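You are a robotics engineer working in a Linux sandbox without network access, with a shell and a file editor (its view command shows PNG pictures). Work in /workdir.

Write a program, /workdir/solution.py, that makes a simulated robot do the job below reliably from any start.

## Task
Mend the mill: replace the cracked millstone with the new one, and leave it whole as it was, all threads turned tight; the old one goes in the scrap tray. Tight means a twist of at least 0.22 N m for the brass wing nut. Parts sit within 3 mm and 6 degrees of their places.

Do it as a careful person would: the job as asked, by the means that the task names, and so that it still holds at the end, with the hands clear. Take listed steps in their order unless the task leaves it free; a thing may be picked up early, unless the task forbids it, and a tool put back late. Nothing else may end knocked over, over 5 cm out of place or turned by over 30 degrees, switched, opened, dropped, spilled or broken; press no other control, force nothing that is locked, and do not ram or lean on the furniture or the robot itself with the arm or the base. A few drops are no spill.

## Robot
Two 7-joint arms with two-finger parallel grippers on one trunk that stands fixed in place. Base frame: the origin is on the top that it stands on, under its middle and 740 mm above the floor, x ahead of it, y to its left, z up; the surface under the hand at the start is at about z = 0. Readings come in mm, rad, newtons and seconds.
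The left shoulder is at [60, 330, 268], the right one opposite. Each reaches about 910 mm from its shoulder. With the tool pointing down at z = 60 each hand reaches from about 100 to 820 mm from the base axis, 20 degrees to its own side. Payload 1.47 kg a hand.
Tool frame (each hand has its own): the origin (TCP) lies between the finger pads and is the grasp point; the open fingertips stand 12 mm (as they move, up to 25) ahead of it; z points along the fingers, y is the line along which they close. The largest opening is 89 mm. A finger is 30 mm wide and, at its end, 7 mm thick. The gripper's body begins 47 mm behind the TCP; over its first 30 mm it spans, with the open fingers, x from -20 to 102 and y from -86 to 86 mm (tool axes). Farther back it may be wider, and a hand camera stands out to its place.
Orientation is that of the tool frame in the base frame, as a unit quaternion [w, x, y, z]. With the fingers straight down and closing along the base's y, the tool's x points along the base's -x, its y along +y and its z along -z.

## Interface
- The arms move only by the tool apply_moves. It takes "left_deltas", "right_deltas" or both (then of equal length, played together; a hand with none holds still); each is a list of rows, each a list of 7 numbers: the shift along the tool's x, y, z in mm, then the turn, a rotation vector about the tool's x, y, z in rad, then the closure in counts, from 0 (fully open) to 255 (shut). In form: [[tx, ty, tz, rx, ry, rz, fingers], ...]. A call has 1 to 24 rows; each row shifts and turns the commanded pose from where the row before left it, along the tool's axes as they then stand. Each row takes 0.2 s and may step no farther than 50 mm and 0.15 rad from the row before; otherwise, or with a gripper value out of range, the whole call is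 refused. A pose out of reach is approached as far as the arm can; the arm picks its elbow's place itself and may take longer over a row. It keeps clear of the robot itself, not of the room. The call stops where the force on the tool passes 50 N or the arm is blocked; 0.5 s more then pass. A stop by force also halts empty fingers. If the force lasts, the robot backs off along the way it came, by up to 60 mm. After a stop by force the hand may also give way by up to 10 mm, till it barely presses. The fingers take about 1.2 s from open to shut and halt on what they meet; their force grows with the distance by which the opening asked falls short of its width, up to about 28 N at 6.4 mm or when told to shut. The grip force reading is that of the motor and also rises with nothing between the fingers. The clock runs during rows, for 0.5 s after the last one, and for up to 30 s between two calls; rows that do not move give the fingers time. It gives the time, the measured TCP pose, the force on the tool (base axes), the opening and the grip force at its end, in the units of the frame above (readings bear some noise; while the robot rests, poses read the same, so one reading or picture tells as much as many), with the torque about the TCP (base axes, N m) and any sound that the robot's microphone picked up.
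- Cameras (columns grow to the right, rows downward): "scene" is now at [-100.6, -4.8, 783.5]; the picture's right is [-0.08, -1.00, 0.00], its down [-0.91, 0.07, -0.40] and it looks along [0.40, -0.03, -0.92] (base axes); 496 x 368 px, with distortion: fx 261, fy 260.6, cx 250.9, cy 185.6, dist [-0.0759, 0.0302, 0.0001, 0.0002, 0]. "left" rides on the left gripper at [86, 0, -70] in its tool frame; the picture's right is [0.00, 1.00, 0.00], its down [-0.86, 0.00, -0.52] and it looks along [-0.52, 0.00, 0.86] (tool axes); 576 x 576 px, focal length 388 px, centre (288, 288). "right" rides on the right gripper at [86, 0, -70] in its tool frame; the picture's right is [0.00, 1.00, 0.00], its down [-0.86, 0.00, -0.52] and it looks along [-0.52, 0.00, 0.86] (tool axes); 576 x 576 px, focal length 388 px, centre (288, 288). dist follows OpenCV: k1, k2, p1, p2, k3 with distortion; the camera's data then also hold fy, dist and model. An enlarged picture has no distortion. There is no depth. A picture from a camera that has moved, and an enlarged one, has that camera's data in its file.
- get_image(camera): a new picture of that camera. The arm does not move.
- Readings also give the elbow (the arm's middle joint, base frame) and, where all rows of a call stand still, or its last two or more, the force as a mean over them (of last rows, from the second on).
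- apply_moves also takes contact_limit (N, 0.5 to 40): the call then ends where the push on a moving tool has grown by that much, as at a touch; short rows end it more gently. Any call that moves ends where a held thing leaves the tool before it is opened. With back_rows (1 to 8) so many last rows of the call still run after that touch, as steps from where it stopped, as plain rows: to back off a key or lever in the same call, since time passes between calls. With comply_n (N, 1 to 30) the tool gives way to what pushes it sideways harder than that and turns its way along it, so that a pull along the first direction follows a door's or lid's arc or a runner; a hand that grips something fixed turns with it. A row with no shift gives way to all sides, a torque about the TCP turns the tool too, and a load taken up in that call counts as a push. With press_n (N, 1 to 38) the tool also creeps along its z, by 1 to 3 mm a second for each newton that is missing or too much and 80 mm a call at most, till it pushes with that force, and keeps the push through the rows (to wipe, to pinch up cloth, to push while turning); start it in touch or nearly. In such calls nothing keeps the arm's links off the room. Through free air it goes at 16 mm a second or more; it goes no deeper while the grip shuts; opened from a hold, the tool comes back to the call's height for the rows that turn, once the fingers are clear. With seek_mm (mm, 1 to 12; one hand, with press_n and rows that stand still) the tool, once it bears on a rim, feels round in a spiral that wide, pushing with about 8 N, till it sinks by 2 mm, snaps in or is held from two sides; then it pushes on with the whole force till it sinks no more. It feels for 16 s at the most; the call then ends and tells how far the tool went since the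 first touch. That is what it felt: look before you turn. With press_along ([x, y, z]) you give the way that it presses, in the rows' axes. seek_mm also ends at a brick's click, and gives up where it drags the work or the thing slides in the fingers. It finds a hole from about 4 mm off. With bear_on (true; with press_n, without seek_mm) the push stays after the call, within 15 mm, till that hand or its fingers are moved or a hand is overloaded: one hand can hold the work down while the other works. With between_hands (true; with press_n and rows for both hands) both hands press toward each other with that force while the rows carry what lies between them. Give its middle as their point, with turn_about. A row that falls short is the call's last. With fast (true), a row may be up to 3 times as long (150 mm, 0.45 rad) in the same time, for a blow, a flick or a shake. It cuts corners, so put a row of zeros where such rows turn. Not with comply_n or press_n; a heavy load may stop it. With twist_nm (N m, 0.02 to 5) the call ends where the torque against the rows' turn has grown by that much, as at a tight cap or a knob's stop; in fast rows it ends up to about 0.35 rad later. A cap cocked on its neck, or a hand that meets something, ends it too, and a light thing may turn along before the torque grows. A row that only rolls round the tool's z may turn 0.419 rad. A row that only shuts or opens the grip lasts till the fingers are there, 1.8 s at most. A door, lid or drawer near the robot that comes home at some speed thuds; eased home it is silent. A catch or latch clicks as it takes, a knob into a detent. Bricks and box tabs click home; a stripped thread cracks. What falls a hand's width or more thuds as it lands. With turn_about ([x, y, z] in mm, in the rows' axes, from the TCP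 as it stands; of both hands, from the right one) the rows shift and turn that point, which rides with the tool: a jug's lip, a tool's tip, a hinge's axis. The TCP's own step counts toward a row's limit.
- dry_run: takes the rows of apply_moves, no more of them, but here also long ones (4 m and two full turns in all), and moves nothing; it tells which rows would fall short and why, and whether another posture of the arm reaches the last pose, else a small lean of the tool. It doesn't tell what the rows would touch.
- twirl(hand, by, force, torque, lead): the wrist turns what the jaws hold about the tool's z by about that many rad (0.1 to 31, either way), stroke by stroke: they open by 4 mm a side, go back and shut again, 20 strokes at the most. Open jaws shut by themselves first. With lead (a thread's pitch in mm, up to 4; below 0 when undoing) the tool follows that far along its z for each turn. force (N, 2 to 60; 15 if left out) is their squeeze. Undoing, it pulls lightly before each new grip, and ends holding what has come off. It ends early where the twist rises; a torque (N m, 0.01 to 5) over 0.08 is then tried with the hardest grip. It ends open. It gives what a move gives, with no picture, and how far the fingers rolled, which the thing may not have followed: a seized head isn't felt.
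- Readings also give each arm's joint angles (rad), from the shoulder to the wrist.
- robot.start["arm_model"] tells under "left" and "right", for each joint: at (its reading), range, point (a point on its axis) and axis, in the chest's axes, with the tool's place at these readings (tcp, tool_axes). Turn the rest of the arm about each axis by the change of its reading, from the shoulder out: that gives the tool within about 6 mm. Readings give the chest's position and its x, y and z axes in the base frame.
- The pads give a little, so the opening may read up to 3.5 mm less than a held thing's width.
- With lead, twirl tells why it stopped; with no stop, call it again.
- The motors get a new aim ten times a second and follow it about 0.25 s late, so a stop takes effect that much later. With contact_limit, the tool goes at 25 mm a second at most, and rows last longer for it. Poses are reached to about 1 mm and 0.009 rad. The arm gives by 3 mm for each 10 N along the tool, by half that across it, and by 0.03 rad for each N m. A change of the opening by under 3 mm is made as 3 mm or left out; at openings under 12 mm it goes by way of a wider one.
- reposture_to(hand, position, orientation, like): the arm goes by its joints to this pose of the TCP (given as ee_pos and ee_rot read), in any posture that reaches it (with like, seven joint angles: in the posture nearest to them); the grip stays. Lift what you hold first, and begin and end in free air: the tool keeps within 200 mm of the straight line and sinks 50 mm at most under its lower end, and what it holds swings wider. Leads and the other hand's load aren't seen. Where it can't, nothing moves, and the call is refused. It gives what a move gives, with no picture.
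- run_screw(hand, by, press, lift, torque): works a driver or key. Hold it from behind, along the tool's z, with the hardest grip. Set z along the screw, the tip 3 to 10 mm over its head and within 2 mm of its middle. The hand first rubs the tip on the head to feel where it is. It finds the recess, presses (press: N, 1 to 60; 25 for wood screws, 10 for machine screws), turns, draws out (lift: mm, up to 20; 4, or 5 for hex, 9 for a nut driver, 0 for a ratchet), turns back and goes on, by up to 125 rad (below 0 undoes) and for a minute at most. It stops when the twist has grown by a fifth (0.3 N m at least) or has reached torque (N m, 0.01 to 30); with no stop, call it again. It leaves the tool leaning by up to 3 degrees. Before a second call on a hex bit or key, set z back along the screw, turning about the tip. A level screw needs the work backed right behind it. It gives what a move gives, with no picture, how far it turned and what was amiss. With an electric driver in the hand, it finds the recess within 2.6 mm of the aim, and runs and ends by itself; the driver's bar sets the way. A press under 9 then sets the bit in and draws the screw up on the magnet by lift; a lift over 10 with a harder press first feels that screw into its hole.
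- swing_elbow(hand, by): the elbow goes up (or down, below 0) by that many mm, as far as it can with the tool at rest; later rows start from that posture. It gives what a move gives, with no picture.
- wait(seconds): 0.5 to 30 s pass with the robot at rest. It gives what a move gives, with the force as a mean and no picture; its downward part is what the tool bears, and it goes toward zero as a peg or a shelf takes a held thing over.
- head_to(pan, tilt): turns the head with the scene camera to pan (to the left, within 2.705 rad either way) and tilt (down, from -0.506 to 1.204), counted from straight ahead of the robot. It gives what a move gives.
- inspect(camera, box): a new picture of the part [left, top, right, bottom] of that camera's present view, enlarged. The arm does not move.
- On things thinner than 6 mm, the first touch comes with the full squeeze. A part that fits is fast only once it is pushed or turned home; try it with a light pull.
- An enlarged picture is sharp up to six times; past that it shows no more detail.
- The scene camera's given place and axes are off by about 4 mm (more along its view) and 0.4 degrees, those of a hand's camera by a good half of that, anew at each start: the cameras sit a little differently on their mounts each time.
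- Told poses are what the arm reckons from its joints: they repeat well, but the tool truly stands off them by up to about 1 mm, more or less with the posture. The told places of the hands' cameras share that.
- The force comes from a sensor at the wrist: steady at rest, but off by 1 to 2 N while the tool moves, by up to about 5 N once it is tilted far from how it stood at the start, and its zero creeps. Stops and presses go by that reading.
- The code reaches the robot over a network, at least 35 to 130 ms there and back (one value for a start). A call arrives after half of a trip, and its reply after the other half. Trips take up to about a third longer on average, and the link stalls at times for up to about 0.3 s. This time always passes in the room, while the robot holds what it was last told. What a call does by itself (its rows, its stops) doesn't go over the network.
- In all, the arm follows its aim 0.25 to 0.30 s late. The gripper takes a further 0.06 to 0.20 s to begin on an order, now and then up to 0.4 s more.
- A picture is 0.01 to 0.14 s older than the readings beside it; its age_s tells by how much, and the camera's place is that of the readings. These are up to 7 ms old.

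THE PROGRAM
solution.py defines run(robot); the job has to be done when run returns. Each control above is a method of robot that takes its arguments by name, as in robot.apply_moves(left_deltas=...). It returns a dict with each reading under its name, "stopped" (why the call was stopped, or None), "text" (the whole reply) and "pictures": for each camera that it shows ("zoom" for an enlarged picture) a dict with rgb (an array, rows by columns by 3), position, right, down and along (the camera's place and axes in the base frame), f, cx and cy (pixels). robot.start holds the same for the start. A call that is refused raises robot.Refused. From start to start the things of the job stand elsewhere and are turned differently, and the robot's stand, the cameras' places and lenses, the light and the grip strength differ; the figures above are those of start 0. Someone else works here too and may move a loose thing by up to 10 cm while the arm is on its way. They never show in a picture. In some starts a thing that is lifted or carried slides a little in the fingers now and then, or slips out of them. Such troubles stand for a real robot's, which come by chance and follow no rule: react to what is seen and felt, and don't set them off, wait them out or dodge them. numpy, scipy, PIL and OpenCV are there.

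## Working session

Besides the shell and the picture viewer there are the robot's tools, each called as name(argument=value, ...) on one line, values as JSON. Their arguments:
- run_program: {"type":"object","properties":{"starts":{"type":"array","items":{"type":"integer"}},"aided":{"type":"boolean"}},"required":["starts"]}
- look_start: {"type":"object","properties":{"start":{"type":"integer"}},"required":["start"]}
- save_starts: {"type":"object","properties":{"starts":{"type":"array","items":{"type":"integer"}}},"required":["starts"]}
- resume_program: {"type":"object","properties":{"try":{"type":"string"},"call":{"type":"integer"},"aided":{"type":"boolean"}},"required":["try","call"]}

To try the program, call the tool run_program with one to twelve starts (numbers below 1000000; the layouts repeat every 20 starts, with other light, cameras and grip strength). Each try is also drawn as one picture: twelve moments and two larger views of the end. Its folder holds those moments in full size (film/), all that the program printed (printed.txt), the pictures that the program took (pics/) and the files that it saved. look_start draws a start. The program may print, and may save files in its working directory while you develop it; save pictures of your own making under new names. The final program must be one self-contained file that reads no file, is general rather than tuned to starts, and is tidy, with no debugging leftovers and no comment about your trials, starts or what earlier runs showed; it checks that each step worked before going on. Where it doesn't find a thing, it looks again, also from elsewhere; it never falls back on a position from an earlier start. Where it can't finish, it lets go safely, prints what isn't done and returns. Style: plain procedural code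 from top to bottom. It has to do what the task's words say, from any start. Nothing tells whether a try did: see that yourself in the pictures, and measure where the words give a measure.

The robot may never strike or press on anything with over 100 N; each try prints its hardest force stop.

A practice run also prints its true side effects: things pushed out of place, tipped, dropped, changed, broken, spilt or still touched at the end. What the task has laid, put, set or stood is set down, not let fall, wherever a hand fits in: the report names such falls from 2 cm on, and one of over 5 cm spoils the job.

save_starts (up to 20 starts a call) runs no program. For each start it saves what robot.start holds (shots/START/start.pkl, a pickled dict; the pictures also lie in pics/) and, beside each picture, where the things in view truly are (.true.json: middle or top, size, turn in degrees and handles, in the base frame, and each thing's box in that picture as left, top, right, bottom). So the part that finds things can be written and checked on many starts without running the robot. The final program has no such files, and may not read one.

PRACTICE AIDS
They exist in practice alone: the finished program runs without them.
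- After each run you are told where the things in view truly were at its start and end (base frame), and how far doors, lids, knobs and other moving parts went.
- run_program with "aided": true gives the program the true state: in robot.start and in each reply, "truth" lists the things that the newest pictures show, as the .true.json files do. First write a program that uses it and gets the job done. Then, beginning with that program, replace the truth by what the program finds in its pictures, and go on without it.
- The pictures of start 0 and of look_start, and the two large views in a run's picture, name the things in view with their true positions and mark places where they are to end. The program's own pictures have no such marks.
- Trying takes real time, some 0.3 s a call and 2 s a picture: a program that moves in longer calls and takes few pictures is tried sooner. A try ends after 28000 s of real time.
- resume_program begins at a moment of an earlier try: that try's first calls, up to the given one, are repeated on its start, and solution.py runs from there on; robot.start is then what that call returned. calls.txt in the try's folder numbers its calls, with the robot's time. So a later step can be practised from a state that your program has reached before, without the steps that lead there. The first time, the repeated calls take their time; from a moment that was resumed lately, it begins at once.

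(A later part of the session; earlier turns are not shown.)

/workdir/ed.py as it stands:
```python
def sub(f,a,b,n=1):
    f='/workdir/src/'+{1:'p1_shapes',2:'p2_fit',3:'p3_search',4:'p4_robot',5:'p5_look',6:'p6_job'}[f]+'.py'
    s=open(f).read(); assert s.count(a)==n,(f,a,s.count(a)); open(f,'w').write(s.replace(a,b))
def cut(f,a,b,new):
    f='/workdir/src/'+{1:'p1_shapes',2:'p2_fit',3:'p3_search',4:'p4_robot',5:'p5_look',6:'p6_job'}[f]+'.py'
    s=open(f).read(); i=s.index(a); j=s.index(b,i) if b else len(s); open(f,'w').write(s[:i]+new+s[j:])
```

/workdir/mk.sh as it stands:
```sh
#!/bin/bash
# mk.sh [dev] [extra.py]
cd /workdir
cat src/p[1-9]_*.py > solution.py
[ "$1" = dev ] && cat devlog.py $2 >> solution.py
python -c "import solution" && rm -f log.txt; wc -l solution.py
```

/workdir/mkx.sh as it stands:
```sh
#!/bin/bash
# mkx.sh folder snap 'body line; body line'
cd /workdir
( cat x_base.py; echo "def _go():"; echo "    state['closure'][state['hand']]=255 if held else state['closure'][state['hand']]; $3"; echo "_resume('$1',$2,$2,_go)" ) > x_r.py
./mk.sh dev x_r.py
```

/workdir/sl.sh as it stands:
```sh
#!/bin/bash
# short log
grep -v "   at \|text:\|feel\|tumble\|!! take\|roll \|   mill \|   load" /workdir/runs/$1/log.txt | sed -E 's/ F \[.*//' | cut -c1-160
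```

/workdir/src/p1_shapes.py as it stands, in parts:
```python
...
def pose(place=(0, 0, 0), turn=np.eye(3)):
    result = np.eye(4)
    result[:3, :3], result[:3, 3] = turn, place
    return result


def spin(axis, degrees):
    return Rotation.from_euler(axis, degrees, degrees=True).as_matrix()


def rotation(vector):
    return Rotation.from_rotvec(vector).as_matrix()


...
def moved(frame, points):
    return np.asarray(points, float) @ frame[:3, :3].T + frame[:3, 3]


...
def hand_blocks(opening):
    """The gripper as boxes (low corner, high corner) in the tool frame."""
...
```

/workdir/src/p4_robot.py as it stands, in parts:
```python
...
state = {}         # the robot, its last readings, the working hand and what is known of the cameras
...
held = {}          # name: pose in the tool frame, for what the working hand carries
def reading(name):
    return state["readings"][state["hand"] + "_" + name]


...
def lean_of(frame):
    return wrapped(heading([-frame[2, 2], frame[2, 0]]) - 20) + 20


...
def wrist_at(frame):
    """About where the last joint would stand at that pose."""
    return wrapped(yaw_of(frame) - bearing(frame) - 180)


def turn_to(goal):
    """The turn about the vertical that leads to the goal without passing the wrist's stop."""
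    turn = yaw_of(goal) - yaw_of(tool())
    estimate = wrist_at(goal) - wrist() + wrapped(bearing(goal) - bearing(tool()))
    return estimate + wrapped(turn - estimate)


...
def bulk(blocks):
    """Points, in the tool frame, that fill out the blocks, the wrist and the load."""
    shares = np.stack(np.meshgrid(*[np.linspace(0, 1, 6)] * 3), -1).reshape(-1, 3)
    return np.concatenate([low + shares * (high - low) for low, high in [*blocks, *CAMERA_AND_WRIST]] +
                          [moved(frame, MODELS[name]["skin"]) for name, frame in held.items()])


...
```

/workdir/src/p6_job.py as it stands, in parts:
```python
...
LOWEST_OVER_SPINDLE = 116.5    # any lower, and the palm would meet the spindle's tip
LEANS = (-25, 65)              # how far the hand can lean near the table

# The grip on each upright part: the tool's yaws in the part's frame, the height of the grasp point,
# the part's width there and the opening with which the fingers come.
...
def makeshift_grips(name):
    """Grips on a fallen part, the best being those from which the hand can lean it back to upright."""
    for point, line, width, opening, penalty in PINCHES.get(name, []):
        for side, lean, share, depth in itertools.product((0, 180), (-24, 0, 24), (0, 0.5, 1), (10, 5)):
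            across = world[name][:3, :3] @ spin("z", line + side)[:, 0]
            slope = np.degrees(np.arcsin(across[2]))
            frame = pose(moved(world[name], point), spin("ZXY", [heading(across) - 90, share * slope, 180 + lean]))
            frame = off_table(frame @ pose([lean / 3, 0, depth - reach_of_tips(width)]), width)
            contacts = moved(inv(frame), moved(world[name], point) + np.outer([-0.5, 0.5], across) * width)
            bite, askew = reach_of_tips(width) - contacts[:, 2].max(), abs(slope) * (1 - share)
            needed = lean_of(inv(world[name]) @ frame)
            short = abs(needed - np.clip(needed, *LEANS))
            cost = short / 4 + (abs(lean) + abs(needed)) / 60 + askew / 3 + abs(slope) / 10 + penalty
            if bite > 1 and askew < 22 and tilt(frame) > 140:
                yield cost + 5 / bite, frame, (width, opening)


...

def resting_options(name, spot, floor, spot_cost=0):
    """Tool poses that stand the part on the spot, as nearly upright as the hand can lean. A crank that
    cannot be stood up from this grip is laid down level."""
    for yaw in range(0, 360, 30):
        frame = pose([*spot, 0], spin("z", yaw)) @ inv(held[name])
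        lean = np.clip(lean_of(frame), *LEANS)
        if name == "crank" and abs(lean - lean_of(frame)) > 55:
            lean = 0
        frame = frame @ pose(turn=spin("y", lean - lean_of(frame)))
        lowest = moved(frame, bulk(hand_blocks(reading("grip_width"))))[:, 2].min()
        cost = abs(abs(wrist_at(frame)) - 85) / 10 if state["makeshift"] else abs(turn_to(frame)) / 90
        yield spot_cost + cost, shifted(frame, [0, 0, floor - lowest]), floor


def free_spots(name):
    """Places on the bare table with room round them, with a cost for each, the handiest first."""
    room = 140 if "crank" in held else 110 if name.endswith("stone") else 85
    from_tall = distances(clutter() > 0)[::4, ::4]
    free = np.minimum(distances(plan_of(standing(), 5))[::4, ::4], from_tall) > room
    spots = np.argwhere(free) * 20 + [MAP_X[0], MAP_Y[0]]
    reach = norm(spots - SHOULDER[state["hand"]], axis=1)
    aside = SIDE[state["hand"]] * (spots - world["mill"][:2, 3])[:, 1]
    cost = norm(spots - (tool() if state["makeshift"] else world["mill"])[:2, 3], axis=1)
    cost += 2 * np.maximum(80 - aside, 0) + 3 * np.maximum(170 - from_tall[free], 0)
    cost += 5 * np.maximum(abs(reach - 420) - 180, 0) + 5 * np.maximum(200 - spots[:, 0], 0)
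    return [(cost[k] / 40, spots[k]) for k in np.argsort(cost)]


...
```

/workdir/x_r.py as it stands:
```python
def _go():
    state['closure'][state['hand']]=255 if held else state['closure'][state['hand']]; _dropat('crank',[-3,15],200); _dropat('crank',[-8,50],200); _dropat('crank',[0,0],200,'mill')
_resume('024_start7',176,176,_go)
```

```bash
cd /workdir; python - <<'E'
from ed import *
cut(6,'def resting_options','def free_spots','''def righted(name):
    """The tool's orientation in which the part is as nearly upright as the hand can turn it: about the
    line of the grip or, for the crank, about its length."""
    axis = np.array([0, 1, 0]) if name == "crank" else held[name][1, :3]
    options = []
    for angle in range(-180, 180, 2):
        frame = pose(turn=rotation(np.radians(angle) * axis)) @ inv(held[name])
        lean, slant = lean_of(frame), abs(np.degrees(np.arcsin(frame[2, 1])))
        options.append((abs(angle) + 10 * abs(lean - np.clip(lean, *LEANS)) + 10 * max(slant - MOST_SLANT, 0), frame))
    return min(options, key=lambda option: option[0])[1]


def resting_options(name, spot, floor, spot_cost=0):
    """Tool poses that stand the part on the spot."""
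    stance = righted(name)
    lowest = moved(stance, bulk(hand_blocks(reading("grip_width"))))[:, 2].min()
    for yaw in range(0, 360, 30):
        frame = pose([*spot, floor - lowest], spin("z", yaw)) @ stance
        cost = abs(abs(wrist_at(frame)) - 85) / 10 if state["makeshift"] else abs(turn_to(frame)) / 90
        yield spot_cost + cost, frame, floor


''')
sub(6,'''LEANS = (-25, 65)              # how far the hand can lean near the table
''','''LEANS = (-25, 65)              # how far the hand can lean near the table
MOST_SLANT = 40                # how far the line between its fingers can slant there
''')
sub(6,'(0, 0.5, 1), (10, 5)):','(0, 0.5, 1), (16, 10, 5)):')
E
ls runs/030_start7/snap*; ./mkx.sh 030_start7 212 "persist(bring,'crank','table',tries=5); _p('PARKED',_truth('crank')); _dropat('crank',[-8,50],200); _dropat('crank',[0,0],200,'mill')"
```

```text
runs/030_start7/snap_178.pkl
runs/030_start7/snap_203.pkl
runs/030_start7/snap_212.pkl
runs/030_start7/snap_235.pkl
runs/030_start7/snap_243.pkl
runs/030_start7/snap_267.pkl
runs/030_start7/snap_276.pkl
runs/030_start7/snap_300.pkl
runs/030_start7/snap_325.pkl
runs/030_start7/snap_351.pkl
runs/030_start7/snap_359.pkl
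1556 solution.py
```

resume_program(try="030_start7", call=212, aided=true)

```text
start 7: the program ran to its end; ended at 713 s after 137 calls; force stops 0; side effects: none; picture: runs/031_start7/film.png
truly, at the start (base frame, mm): new millstone middle [345.0, -196.0, 24.0], turned 8.0 degrees; mill crank middle [330.0, 5.0, 109.0], turned -90.0 degrees; mill hopper middle [330.0, 10.0, 124.0], turned -90.0 degrees; brass wing nut middle [330.0, 10.0, 155.0], turned -90.0 degrees; cracked millstone middle [330.0, 10.0, 80.0], turned -90.0 degrees; scrap tray top [300.0, 220.0, 4.0], turned -90.0 degrees; scrap tray middle [300.0, 220.0, 11.0], turned -90.0 degrees; corn mill leaflet middle [610.0, -275.0, 133.0], turned -105.0 degrees; canning jar middle [700.0, 410.0, 84.0], turned -76.0 degrees
truly, at the end (base frame, mm): new millstone middle [330.0, 10.0, 80.0], turned 30.0 degrees; mill crank middle [516.0, 410.0, 29.0], turned 5.0 degrees; mill hopper middle [451.0, 199.0, 20.0], turned -90.0 degrees; cracked millstone middle [299.0, 220.0, 28.0], turned -90.0 degrees; scrap tray top [300.0, 220.0, 4.0], turned -90.0 degrees; canning jar middle [700.0, 410.0, 84.0], turned -76.0 degrees; canning jar middle [660.0, 530.0, 63.0], turned -90.0 degrees; canning jar middle [520.0, 610.0, 63.0], turned -104.0 degrees; scrap tray middle [300.0, 220.0, 11.0], turned -90.0 degrees; corn mill leaflet middle [610.0, -275.0, 133.0], turned -105.0 degrees
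Trying again: the crank slipped out of the fingers.
Trying again: the crank slipped out of the fingers.
Trying again: the crank had fallen and had to be stood up first.
Trying again: the crank slipped out of the fingers.
Trying again: the crank had fallen and had to be stood up first.
STUCK the same step keeps going wrong
real 599
```

```bash
cd /workdir; ./sl.sh 031_start7 | head -120
```

```text
  392 #224 EXAMINE crank [339.4 439.2  18. ] True (394.4 407.5 41.5) yaw -118.2 tilt 167.2 err [-1.  -1.9  0.3] true yaw 63 tilt 169
  392 #224    best NONE
  392 #225    best [393.7 407.4  50.3] yaw -237 wrist_at -71 lean -24 tilt 156 (42, 62)
  429 #228    conv crank 1 (394.2 407.2 39.8) yaw -118.0 tilt 168.8 a 0.64 k 0.85 True err [-1.5 -1.3 -1.6] true yaw 63 tilt 169
  433 #231    conv crank 1 (394.8 406.0 40.8) yaw -117.9 tilt 168.7 a 0.71 k 0.74 True err [-0.8 -2.4 -0.6] true yaw 63 tilt 169
  436 #233    closed crank tool (394.4 405.8 49.7) yaw -237.4 wr -27 w 42.4
  436 #234       STOP stopped in row 5 (left hand): the held thing left the tool; the commanded pose is now the measured one
  438 #234    !! follow Mishap the crank slipped out of the fingers tool (394.3 406.2 79.9) yaw -237.5 wr -32 w 23.1
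  442 #236 RECOVER
  457 #248 EXAMINE crank [339.3 436.   18. ] True (393.5 407.4 40.1) yaw -118.1 tilt 167.7 err [-0.6 -2.2 -1.1] true yaw 62 tilt 169
  457 #248    best NONE
  457 #249    best [393.  408.4  48.9] yaw -179 wrist_at -12 lean -24 tilt 155 (42, 62)
  487 #251    conv crank 1 (393.1 407.8 39.1) yaw -117.5 tilt 168.4 a 0.63 k 0.80 True err [-1.1 -1.2 -2.2] true yaw 62 tilt 169
  491 #254    conv crank 1 (394.0 407.6 40.5) yaw -117.8 tilt 168.8 a 0.70 k 0.67 True err [-0.2 -1.1 -0.9] true yaw 62 tilt 169
  494 #256    closed crank tool (393.7 408.4 49.3) yaw -178.2 wr -5 w 42.0
  495 #257 TAKEN crank left
  495 #258    best [395.6 418.   51.1] yaw -80 wrist_at 85 lean -7 tilt 141 
  495 #259       STOP stopped in row 4 (left hand): the held thing left the tool; the commanded pose is now the measured one
  499 #259    !! follow Mishap the crank slipped out of the fingers tool (393.9 408.0 153.5) yaw -176.7 wr -10 w 20.0
  502 #261 RECOVER
  518 #273 EXAMINE crank [338.9 437.7  18. ] True (394.4 404.5 40.7) yaw -121.3 tilt 167.2 err [-0.4 -1.  -0.5] true yaw 59 tilt 168
  518 #273    best NONE
  518 #274    best [394.1 405.3  49.5] yaw -182 wrist_at -15 lean -24 tilt 155 (42, 62)
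  552 #276    conv crank 1 (394.1 404.3 39.3) yaw -120.8 tilt 168.2 a 0.61 k 0.79 True err [-0.9 -0.6 -2. ] true yaw 59 tilt 168
  556 #279    conv crank 1 (395.1 404.2 40.4) yaw -121.1 tilt 168.5 a 0.71 k 0.76 True err [-0.1 -0.5 -1. ] true yaw 59 tilt 168
  559 #281    closed crank tool (394.6 404.6 49.5) yaw -181.7 wr -2 w 42.0
  561 #282 TAKEN crank left
  561 #283    best [383.9 422.2  49.7] yaw -259 wrist_at -95 lean -7 tilt 139 
  568 #285    conv crank 1 (387.5 419.4 188.3) yaw 150.2 tilt 130.6 a 0.65 k 0.78 True err [-1.1 -1.2 -0.6] true yaw -30 tilt 131
  578 #290    conv crank 1 (392.0 424.4 0.0) yaw 143.1 tilt 0.0 a 0.17 k 0.39 False err [-5.9 22.6 12. ] true yaw -32 tilt 113
  578 #290    conv crank 1 (391.2 425.3 0.0) yaw -33.1 tilt 0.0 a 0.20 k 0.43 False err [-12.7  14.8  12. ] true yaw -32 tilt 113
  578 #290 LETGO crank
  582 #292 RECOVER
  596 #304 EXAMINE crank [386.1 422.3  18. ] True (381.5 424.4 27.3) yaw 152.9 tilt 112.3 err [ 0.1 -0.7 -0.5] true yaw -32 tilt 113
  596 #304    best NONE
  596 #305    best [361.  336.8  28.5] yaw -212 wrist_at -34 lean -24 tilt 156 (22, 44)
  627 #307    conv crank 1 (382.3 423.7 27.2) yaw 152.6 tilt 113.4 a 0.66 k 0.43 True err [ 0.8 -1.3 -1.1] true yaw -32 tilt 113
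  631 #310    conv crank 1 (382.5 423.7 27.9) yaw 152.1 tilt 113.3 a 0.71 k 0.14 True err [ 0.9 -1.4 -0.4] true yaw -32 tilt 113
  633 #312    closed crank tool (363.1 337.1 29.8) yaw -212.4 wr -20 w 22.8
  634 #313 TAKEN crank left
  634 #314    best [593.5 361.4  39.7] yaw -90 wrist_at 87 lean 64 tilt 116 
  634 #315       STOP stopped in row 14 (left hand): the held thing left the tool; the commanded pose is now the measured one
  640 #315    !! follow Mishap the crank slipped out of the fingers tool (534.9 353.5 170.0) yaw -120.5 wr 48 w 0.0
  643 #317 RECOVER
  659 #329 EXAMINE crank [414.9 462.6  18. ] True (472.6 426.1 27.1) yaw -106.9 tilt 112.7 err [-0.2 -1.1 -0.9] true yaw 68 tilt 113
  659 #329    best NONE
  659 #330    best [562.6 422.2  28.4] yaw -112 wrist_at 58 lean -24 tilt 156 (22, 44)
  684 #332    conv crank 1 (473.1 427.3 26.6) yaw -106.1 tilt 112.6 a 0.66 k 0.44 True err [ 0.3  0.  -1.3] true yaw 68 tilt 113
  689 #335    conv crank 1 (472.8 427.1 27.6) yaw -106.9 tilt 113.1 a 0.72 k 0.57 True err [ 0.  -0.3 -0.6] true yaw 68 tilt 113
  692 #337    closed crank tool (562.6 423.0 29.7) yaw -111.9 wr 27 w 22.8
  693 #338 TAKEN crank left
  693 #339    best [594.9 401.6  39.2] yaw -90 wrist_at 82 lean 65 tilt 115 
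  703 #342    conv crank 1 (510.3 400.3 50.4) yaw 88.7 tilt 21.1 a 0.77 k 0.60 True err [-1.  -3.4 -0.4] true yaw 89 tilt 21
  709 #347    conv crank 1 (510.6 401.2 0.0) yaw 87.9 tilt 0.0 a 0.03 k 0.00 False err [-0.2 -9.   0. ] true yaw 95 tilt 0
  709 #347    conv crank 1 None  False 
  709 #347 LETGO crank
  713 #349 RECOVER
```

```bash
cd /workdir && wc -l src/*.py && cat src/p1_shapes.py src/p2*.py
```

```text
  194 src/p1_shapes.py
  146 src/p2_fit.py
  141 src/p3_search.py
  284 src/p4_robot.py
  257 src/p5_look.py
  424 src/p6_job.py
 1446 total
"""Replace the cracked stone of the corn mill and put the mill together again.

Every part has a small mesh model whose edges are fitted to the pictures. Lengths are in mm,
angles in degrees, and a pose is a 4 x 4 matrix in the base frame. A part's origin is the lower
end of its bore.
"""
import itertools

import cv2
import numpy as np
from numpy.lib.stride_tricks import sliding_window_view
from numpy.linalg import inv, norm
from scipy.ndimage import binary_erosion, binary_opening, binary_propagation, maximum_filter
from scipy.spatial import cKDTree
from scipy.spatial.transform import Rotation


# ---------------------------------------------------------------- poses

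def pose(place=(0, 0, 0), turn=np.eye(3)):
    result = np.eye(4)
    result[:3, :3], result[:3, 3] = turn, place
    return result


def spin(axis, degrees):
    return Rotation.from_euler(axis, degrees, degrees=True).as_matrix()


def rotation(vector):
    return Rotation.from_rotvec(vector).as_matrix()


def rotation_vector(turn):
    return Rotation.from_matrix(turn).as_rotvec()


def moved(frame, points):
    return np.asarray(points, float) @ frame[:3, :3].T + frame[:3, 3]


def shifted(frame, shift):
    return pose(frame[:3, 3] + shift, frame[:3, :3])


def at_height(frame, height):
    return pose([*frame[:2, 3], height], frame[:3, :3])


def heading(vector):
    return np.degrees(np.arctan2(vector[1], vector[0]))


def wrapped(angle, period=360):
    return (angle + period / 2) % period - period / 2


def tilt(frame):
    return np.degrees(np.arccos(np.clip(frame[2, 2], -1, 1)))


def upright(frame, height):
    return pose([*frame[:2, 3], height], spin("z", heading(frame[:3, 0])))


# ---------------------------------------------------------------- models

def lathe(profile, sides=24, at=(0, 0), square=0):
    """Triangles of a turned solid; the (radius, height) profile runs anticlockwise. With square, its
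    quarters are drawn that far apart."""
    angles = (np.arange(sides + 1) + 0.5 * (square > 0)) * 2 * np.pi / sides
    circle = np.stack([np.cos(angles), np.sin(angles)], 1)
    rings = [np.c_[at + r * circle + square * np.sign(r * circle), np.full(sides + 1, z)] for r, z in profile]
    faces = []
    for low, high in zip(rings, rings[1:] + rings[:1]):
        faces += [np.stack([low[:-1], low[1:], high[1:]], 1), np.stack([low[:-1], high[1:], high[:-1]], 1)]
    return np.concatenate(faces)


def tube(inner, outer, bottom, top, **options):
    return lathe([(inner, bottom), (outer, bottom), (outer, top), (inner, top)], **options)


def slab(outline, x0, x1):
    """Triangles of a convex, anticlockwise (y, z) outline drawn out along x."""
    a, b = (np.array([[x, y, z] for y, z in outline], float) for x in (x0, x1))
    faces = []
    for i in range(len(a)):
        faces += [(a[i - 1], a[i], b[i]), (a[i - 1], b[i], b[i - 1])]
    for i in range(1, len(a) - 1):
        faces += [(b[0], b[i], b[i + 1]), (a[0], a[i + 1], a[i])]
    return np.array(faces)


def block(low, high):
    (x0, y0, z0), (x1, y1, z1) = low, high
    return slab([(y0, z0), (y1, z0), (y1, z1), (y0, z1)], x0, x1)


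def model(step, *solids):
    """The faces of the solids, samples along their edges and a cloud of points on their skin."""
    faces, samples = [], []
    for solid in solids:
        normals = np.cross(solid[:, 1] - solid[:, 0], solid[:, 2] - solid[:, 0])
        real = norm(normals, axis=1) > 1e-6
        faces.append(solid[real])
        sides = {}
        for corners, normal in zip(solid[real].round(4) + 0.0, normals[real]):
            for i in range(3):
                ends = tuple(sorted((tuple(corners[i - 1]), tuple(corners[i]))))
                sides.setdefault(ends, []).append(normal / norm(normal))
        for (a, b), pair in sides.items():
            if len(pair) == 2 and pair[0] @ pair[1] < 0.9999:
                run = np.subtract(b, a)
                count = int(np.ceil(norm(run) / step))
                samples += [(a + run * (i + 0.5) / count, run / count, *pair) for i in range(count)]
    faces = np.concatenate(faces)
    points, runs, normal_a, normal_b = np.array(samples).transpose(1, 0, 2)
    areas = norm(np.cross(faces[:, 1] - faces[:, 0], faces[:, 2] - faces[:, 0]), axis=1) / 2
    random = np.random.default_rng(0)
    chosen = random.choice(len(faces), int(areas.sum() / step ** 2), p=areas / areas.sum())
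    skin = np.einsum("ij,ijk->ik", random.dirichlet([1, 1, 1], len(chosen)), faces[chosen])
    return {"faces": faces, "points": points, "runs": runs, "normals": (normal_a, normal_b),
            "sharp": (normal_a * normal_b).sum(1) < 0.75, "skin": np.concatenate([skin, points])}


WING = slab([(8, 2.4), (14.9, 4), (20.8, 11.9), (20.8, 19.4), (15.9, 22.6), (11.8, 19.9), (6.9, 11.8)], -1.6, 1.6)
STONE = model(3, tube(0, 45, 0, 23.4, sides=40), tube(0, 16.1, 23.4, 47.7, sides=6), tube(0, 4.7, 47, 47.8, sides=12))
MODELS = {
    "mill": model(6, block((-89.7, -94.5, 0), (89.7, 94.5, 16.3)), tube(0, 45, 30.3, 55.9, sides=40),
                  lathe([(0, 17.6), (67.8, 17.6), (76.1, 48.1), (73, 50.1), (68, 48.1), (62, 30.3), (0, 30.3)], 48),
                  lathe([(0, 55), (4, 55), (4, 159.7), (3.3, 161.2), (0, 161.2)], 12),
                  *[tube(0, 4.8, 18, 19.3, sides=10, at=(x, y)) for x in (-75, 75) for y in (-80, 80)]),
    "tray": model(5, lathe([(0, 0), (9, 0), (12, 21.3), (9.5, 21.3), (7, 7), (5.5, 4.5), (3, 3), (0, 3)], 16, square=53)),
    "old stone": STONE,
    "new stone": STONE,
    "crank": model(3, tube(17.2, 24.15, 0, 13.8, sides=6), block((-5.8, -78, 0), (5.8, -21, 6)),
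                   block((-5.8, 21, 0), (5.8, 52, 6)), tube(0, 10.8, 0, 9.3, sides=16, at=(0, -85)),
                   lathe([(0, 0), (18.5, 0), (18.5, 20.8), (17.4, 23.4), (15, 24.6), (0, 24.6)], 24, (0, 67)),
                   lathe([(0, 9), (8.5, 9), (11.1, 30), (11.5, 46), (10.5, 53), (7, 57), (0, 58.2)], 16, (0, -85))),
    "hopper": model(2.5, lathe([(4.7, 0), (16.7, 0), (28.1, 19.8), (28.8, 33.9), (26.9, 33.9), (26.9, 20),
                                (14, 2.5), (8.45, 2.5), (8.45, 40), (4.7, 40)])),
    "nut": model(1.5, tube(4, 8.35, 0, 10.7, sides=16), WING, WING * [-1, -1, 1]),
}


def looks(name, colour, radius, grain, period, step, most_tilt, where=lambda x, y, z: z >= 0, anchor=None):
    """How a thing is searched for: as a patch of that colour and radius round its anchor, then in places
    a grain apart and in turns a step apart. Period is the turn about its axis after which it looks alike."""
    skin = MODELS[name]["skin"]
    marks = np.random.default_rng(0).permutation(skin[where(*skin.T)])[:60]
    return {"colour": colour, "radius": radius, "marks": marks, "grain": grain, "period": period,
            "step": step, "most tilt": most_tilt, "anchor": np.array(anchor or marks.mean(0))}


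LOOKS = {
    "mill": looks("mill", "brown", 90, 4, 180, 6, 0, lambda x, y, z: (z > 15) & (np.hypot(x, y) > 82)),
    "tray": looks("tray", "blue", 65, 4, 90, 6, 0, lambda x, y, z: (z > 2) & (np.hypot(x, y) > 52)),
    "old stone": looks("old stone", "dark", 16, 2.5, 60, 12, 60, lambda x, y, z: z > 45),
    "new stone": looks("new stone", "dark", 16, 2.5, 60, 12, 60, lambda x, y, z: z > 45),
    "crank": looks("crank", "red", 18, 3.3, 360, 11, 180, lambda x, y, z: (y > -74) & (z > 3), (0, 67, 18)),
    "hopper": looks("hopper", "grey", 25, 2, 1, 13, 180, lambda x, y, z: np.hypot(x, y) < 16.5),
    "nut": looks("nut", "brass", 11, 1.5, 180, 20, 180),
}
LEAST_BELIEF = {"mill": 0.3, "tray": 0.3, "old stone": 0.33, "new stone": 0.33, "crank": 0.33, "hopper": 0.35, "nut": 0.42}
SEAT = {"old stone": 56, "new stone": 56, "crank": 80, "hopper": 104, "nut": 144}
SPINDLE_TOP = 162
PITCH = 1.25


def reach_of_tips(opening):
    """How far the fingertips stand ahead of the grasp point; the fingers swing on links."""
    return np.sqrt(55 ** 2 - (opening / 2 - 8.9) ** 2) - 30


def hand_blocks(opening):
    """The gripper as boxes (low corner, high corner) in the tool frame."""
    tip, half = reach_of_tips(opening), opening / 2
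    finger = [((-16, half, tip - 40), (16, half + 7.5, tip)),
              ((-16, half + 3, tip - 45), (16, half + 16, tip - 15)),
              ((-20, half + 6, tip - 62), (20, half + 27, tip - 33)),
              ((-20, half + 15, -50), (20, 86, tip - 52))]
    other = [((x0, -y1, z0), (x1, -y0, z1)) for (x0, y0, z0), (x1, y1, z1) in finger]
    return np.array(finger + other + [((-22, -86, -75), (50, 86, -47))], float)


CAMERA_AND_WRIST = np.array([((40, -25, -105), (103, 25, -47)), ((-45, -86, -200), (60, 86, -77)),
                             ((-110, -110, -310), (110, 110, -200))], float)


def faces_of(blocks):
    return np.concatenate([block(low, high) for low, high in blocks])


# ---------------------------------------------------------------- fitting models to pictures

def corrected(picture, error):
    """The picture with its camera's mounting error (shift and turn, in camera axes) taken out."""
    return {**picture, "camera": picture["camera"] @ pose(error[:3], rotation(error[3:]))}


def project(picture, points):
    local = (points - picture["camera"][:3, 3]) @ picture["camera"][:3, :3]
    return picture["centre"] + picture["f"] * local[..., :2] / np.maximum(local[..., 2:], 1)


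def on_ground(picture, pixels):
    """Where the lines of sight through the pixels meet the level of the table."""
    eye = picture["camera"][:3, 3]
    rays = np.c_[(pixels - picture["centre"]) / picture["f"], np.ones(len(pixels))] @ picture["camera"][:3, :3].T
    return eye - rays * eye[2] / np.minimum(rays[:, 2:], -0.01)


def in_frame(picture, pixels, border=3):
    return ((pixels > border) & (pixels < picture["size"] - border)).all(-1)


def hidden(eye, points, faces):
    """Which of the points lie behind one of the faces."""
    faces = (faces - eye).astype(np.float32)
    normals = np.cross(faces[:, 1] - faces[:, 0], faces[:, 2] - faces[:, 0])
    depth = (normals * faces[:, 0]).sum(1)
    faces, normals, depth = faces[depth < 0], normals[depth < 0], depth[depth < 0]
    rays = points - eye
    rays = (rays * (1 - 0.7 / norm(rays, axis=1, keepdims=True))).astype(np.float32)
    hit = rays @ normals.T < depth
    for i in range(3):
        hit &= rays @ np.cross(faces[:, i - 1], faces[:, i]).T <= 0
    return hit.any(1)


def outline(name, frame, picture):
    """The edge samples of a model that the picture should show: their points and their runs."""
    shape, eye = MODELS[name], picture["camera"][:3, 3]
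    to_eye = moved(inv(frame), eye) - shape["points"]
    front_a, front_b = ((to_eye * normal).sum(1) > 0 for normal in shape["normals"])
    chosen = np.flatnonzero((front_a != front_b) | (front_a & shape["sharp"]))
    chosen = chosen[in_frame(picture, project(picture, moved(frame, shape["points"][chosen])))]
    cover = np.concatenate(list({**picture["cover"], name: moved(frame, shape["faces"])}.values()))
    chosen = chosen[~hidden(eye, moved(frame, shape["points"][chosen]), cover)]
    return shape["points"][chosen], shape["runs"][chosen]


def on_screen(picture, frame, points, runs):
    """Pixel, unit normal and length in pixels of each edge sample."""
    pixels = project(picture, moved(frame, points))
    along = project(picture, moved(frame, points + runs)) - pixels
    lengths = norm(along, axis=1) + 1e-9
    return pixels, along[:, ::-1] * [-1, 1] / lengths[:, None], lengths


def nearest_edges(picture, pixels, normals, reach):
    """Along each normal, the offset and the clearness (0 to 1) of the best edge within reach."""
    steps = np.arange(-reach - 1.5, reach + 1.6, 0.5)
    profile = 0
    for side in (-1.5, 0, 1.5):
        line = (pixels + side * normals[:, ::-1] * [1, -1])[:, None] + steps[:, None] * normals[:, None]
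        profile += cv2.remap(picture["log"], (line - 0.5).astype(np.float32), None, cv2.INTER_LINEAR,
                             borderMode=cv2.BORDER_REPLICATE) / 3
    slope = norm(profile[:, 4:] - profile[:, :-4], axis=2)
    before, here, after, steps = slope[:, :-2], slope[:, 1:-1], slope[:, 2:], steps[3:-3]
    merit = here / (here + 0.15) * np.exp(-(steps / reach) ** 2) * (here >= before) * (here >= after)
    best = np.arange(len(pixels)), merit.argmax(1)
    found = merit[best] > 0
    offsets = steps[best[1]] + 0.25 * (after - before)[best] / (abs(2 * here - before - after)[best] + 1e-6)
    return offsets * found, here[best] ** 2 / (here[best] ** 2 + 0.08 ** 2) * found


def match(name, frame, picture, reach):
    """Pairs the model's edges with the picture's. Reach is in mm at the model's distance."""
    points, runs = outline(name, frame, picture)
    if len(points) == 0:
        return None
    pixels, normals, lengths = on_screen(picture, frame, points, runs)
    scale = picture["f"] / norm(moved(frame, points.mean(0)) - picture["camera"][:3, 3])
    reach = max(2.5, round(reach * scale))
    offsets, clearness = nearest_edges(picture, pixels, normals, reach)
    return {"points": points, "pixels": pixels + normals * offsets[:, None], "normals": normals,
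            "lengths": lengths, "clearness": clearness, "offsets": offsets, "reach": reach,
            "tolerance": max(1.0, 0.6 * scale)}


def misfit(pairs, frame, picture):
    """Weighted distances between paired edges; far ones count less than in proportion."""
    gaps = ((project(picture, moved(frame, pairs["points"])) - pairs["pixels"]) * pairs["normals"]).sum(1)
    weights = np.sqrt(pairs["clearness"] * np.minimum(pairs["lengths"] / 6, 1))
    return weights * np.sign(gaps) * np.sqrt(np.log1p((4 * gaps / pairs["reach"]) ** 2))


def gauss_newton(errors, x):
    for _ in range(5):
        now = errors(x)
        slopes = np.stack([(errors(x + step) - now) / 1e-4 for step in 1e-4 * np.eye(len(x))], 1)
        step = np.linalg.lstsq(slopes, -now, rcond=None)[0]
        x = min((x + share * step for share in (0, 0.3, 1)), key=lambda trial: norm(errors(trial)))
    return x


def agreement(name, frame, pictures):
    """The share of the model's visible edges that the pictures confirm."""
    confirmed, total = 0, 40
    for picture in pictures:
        pairs = match(name, frame, picture, 1.5)
        if pairs:
            near = np.exp(-(pairs["offsets"] / pairs["tolerance"]) ** 2)
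            confirmed += (pairs["lengths"] * pairs["clearness"] * near).sum()
            total += pairs["lengths"].sum()
    return confirmed / total


def colour_share(name, frame, pictures):
    """The share of the part's coloured marks that have its colour in the pictures."""
    colour, marks = LOOKS[name]["colour"], moved(frame, LOOKS[name]["marks"])
    hits = []
    for picture in pictures:
        pixels = project(picture, marks)
        columns, rows = pixels[in_frame(picture, pixels)].astype(int).T
        hits.append(picture[colour][rows, columns][picture["clear"][rows, columns]])
    hits = np.concatenate(hits)
    return hits.sum() / (len(hits) + 1)


def refine(name, guess, pictures, slack, axes=np.eye(3), reaches=(5, 3, 2, 1.2)):
    """Draws the model onto the pictures' edges. Slack says how far it may stray from the guess,
    along and about the axes."""
    def posed(x):
        change = x * slack
        return pose(guess[:3, 3] + axes @ change[:3], rotation(axes @ np.radians(change[3:])) @ guess[:3, :3])

    def errors(x):
        frame = posed(x)
        return np.concatenate([x] + [misfit(pairs, frame, picture) for pairs, picture in paired if pairs])

    x = np.zeros(6)
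    for reach in reaches:
        paired = [(match(name, posed(x), picture, reach), picture) for picture in pictures]
        x = gauss_newton(errors, x)
    return posed(x)
```

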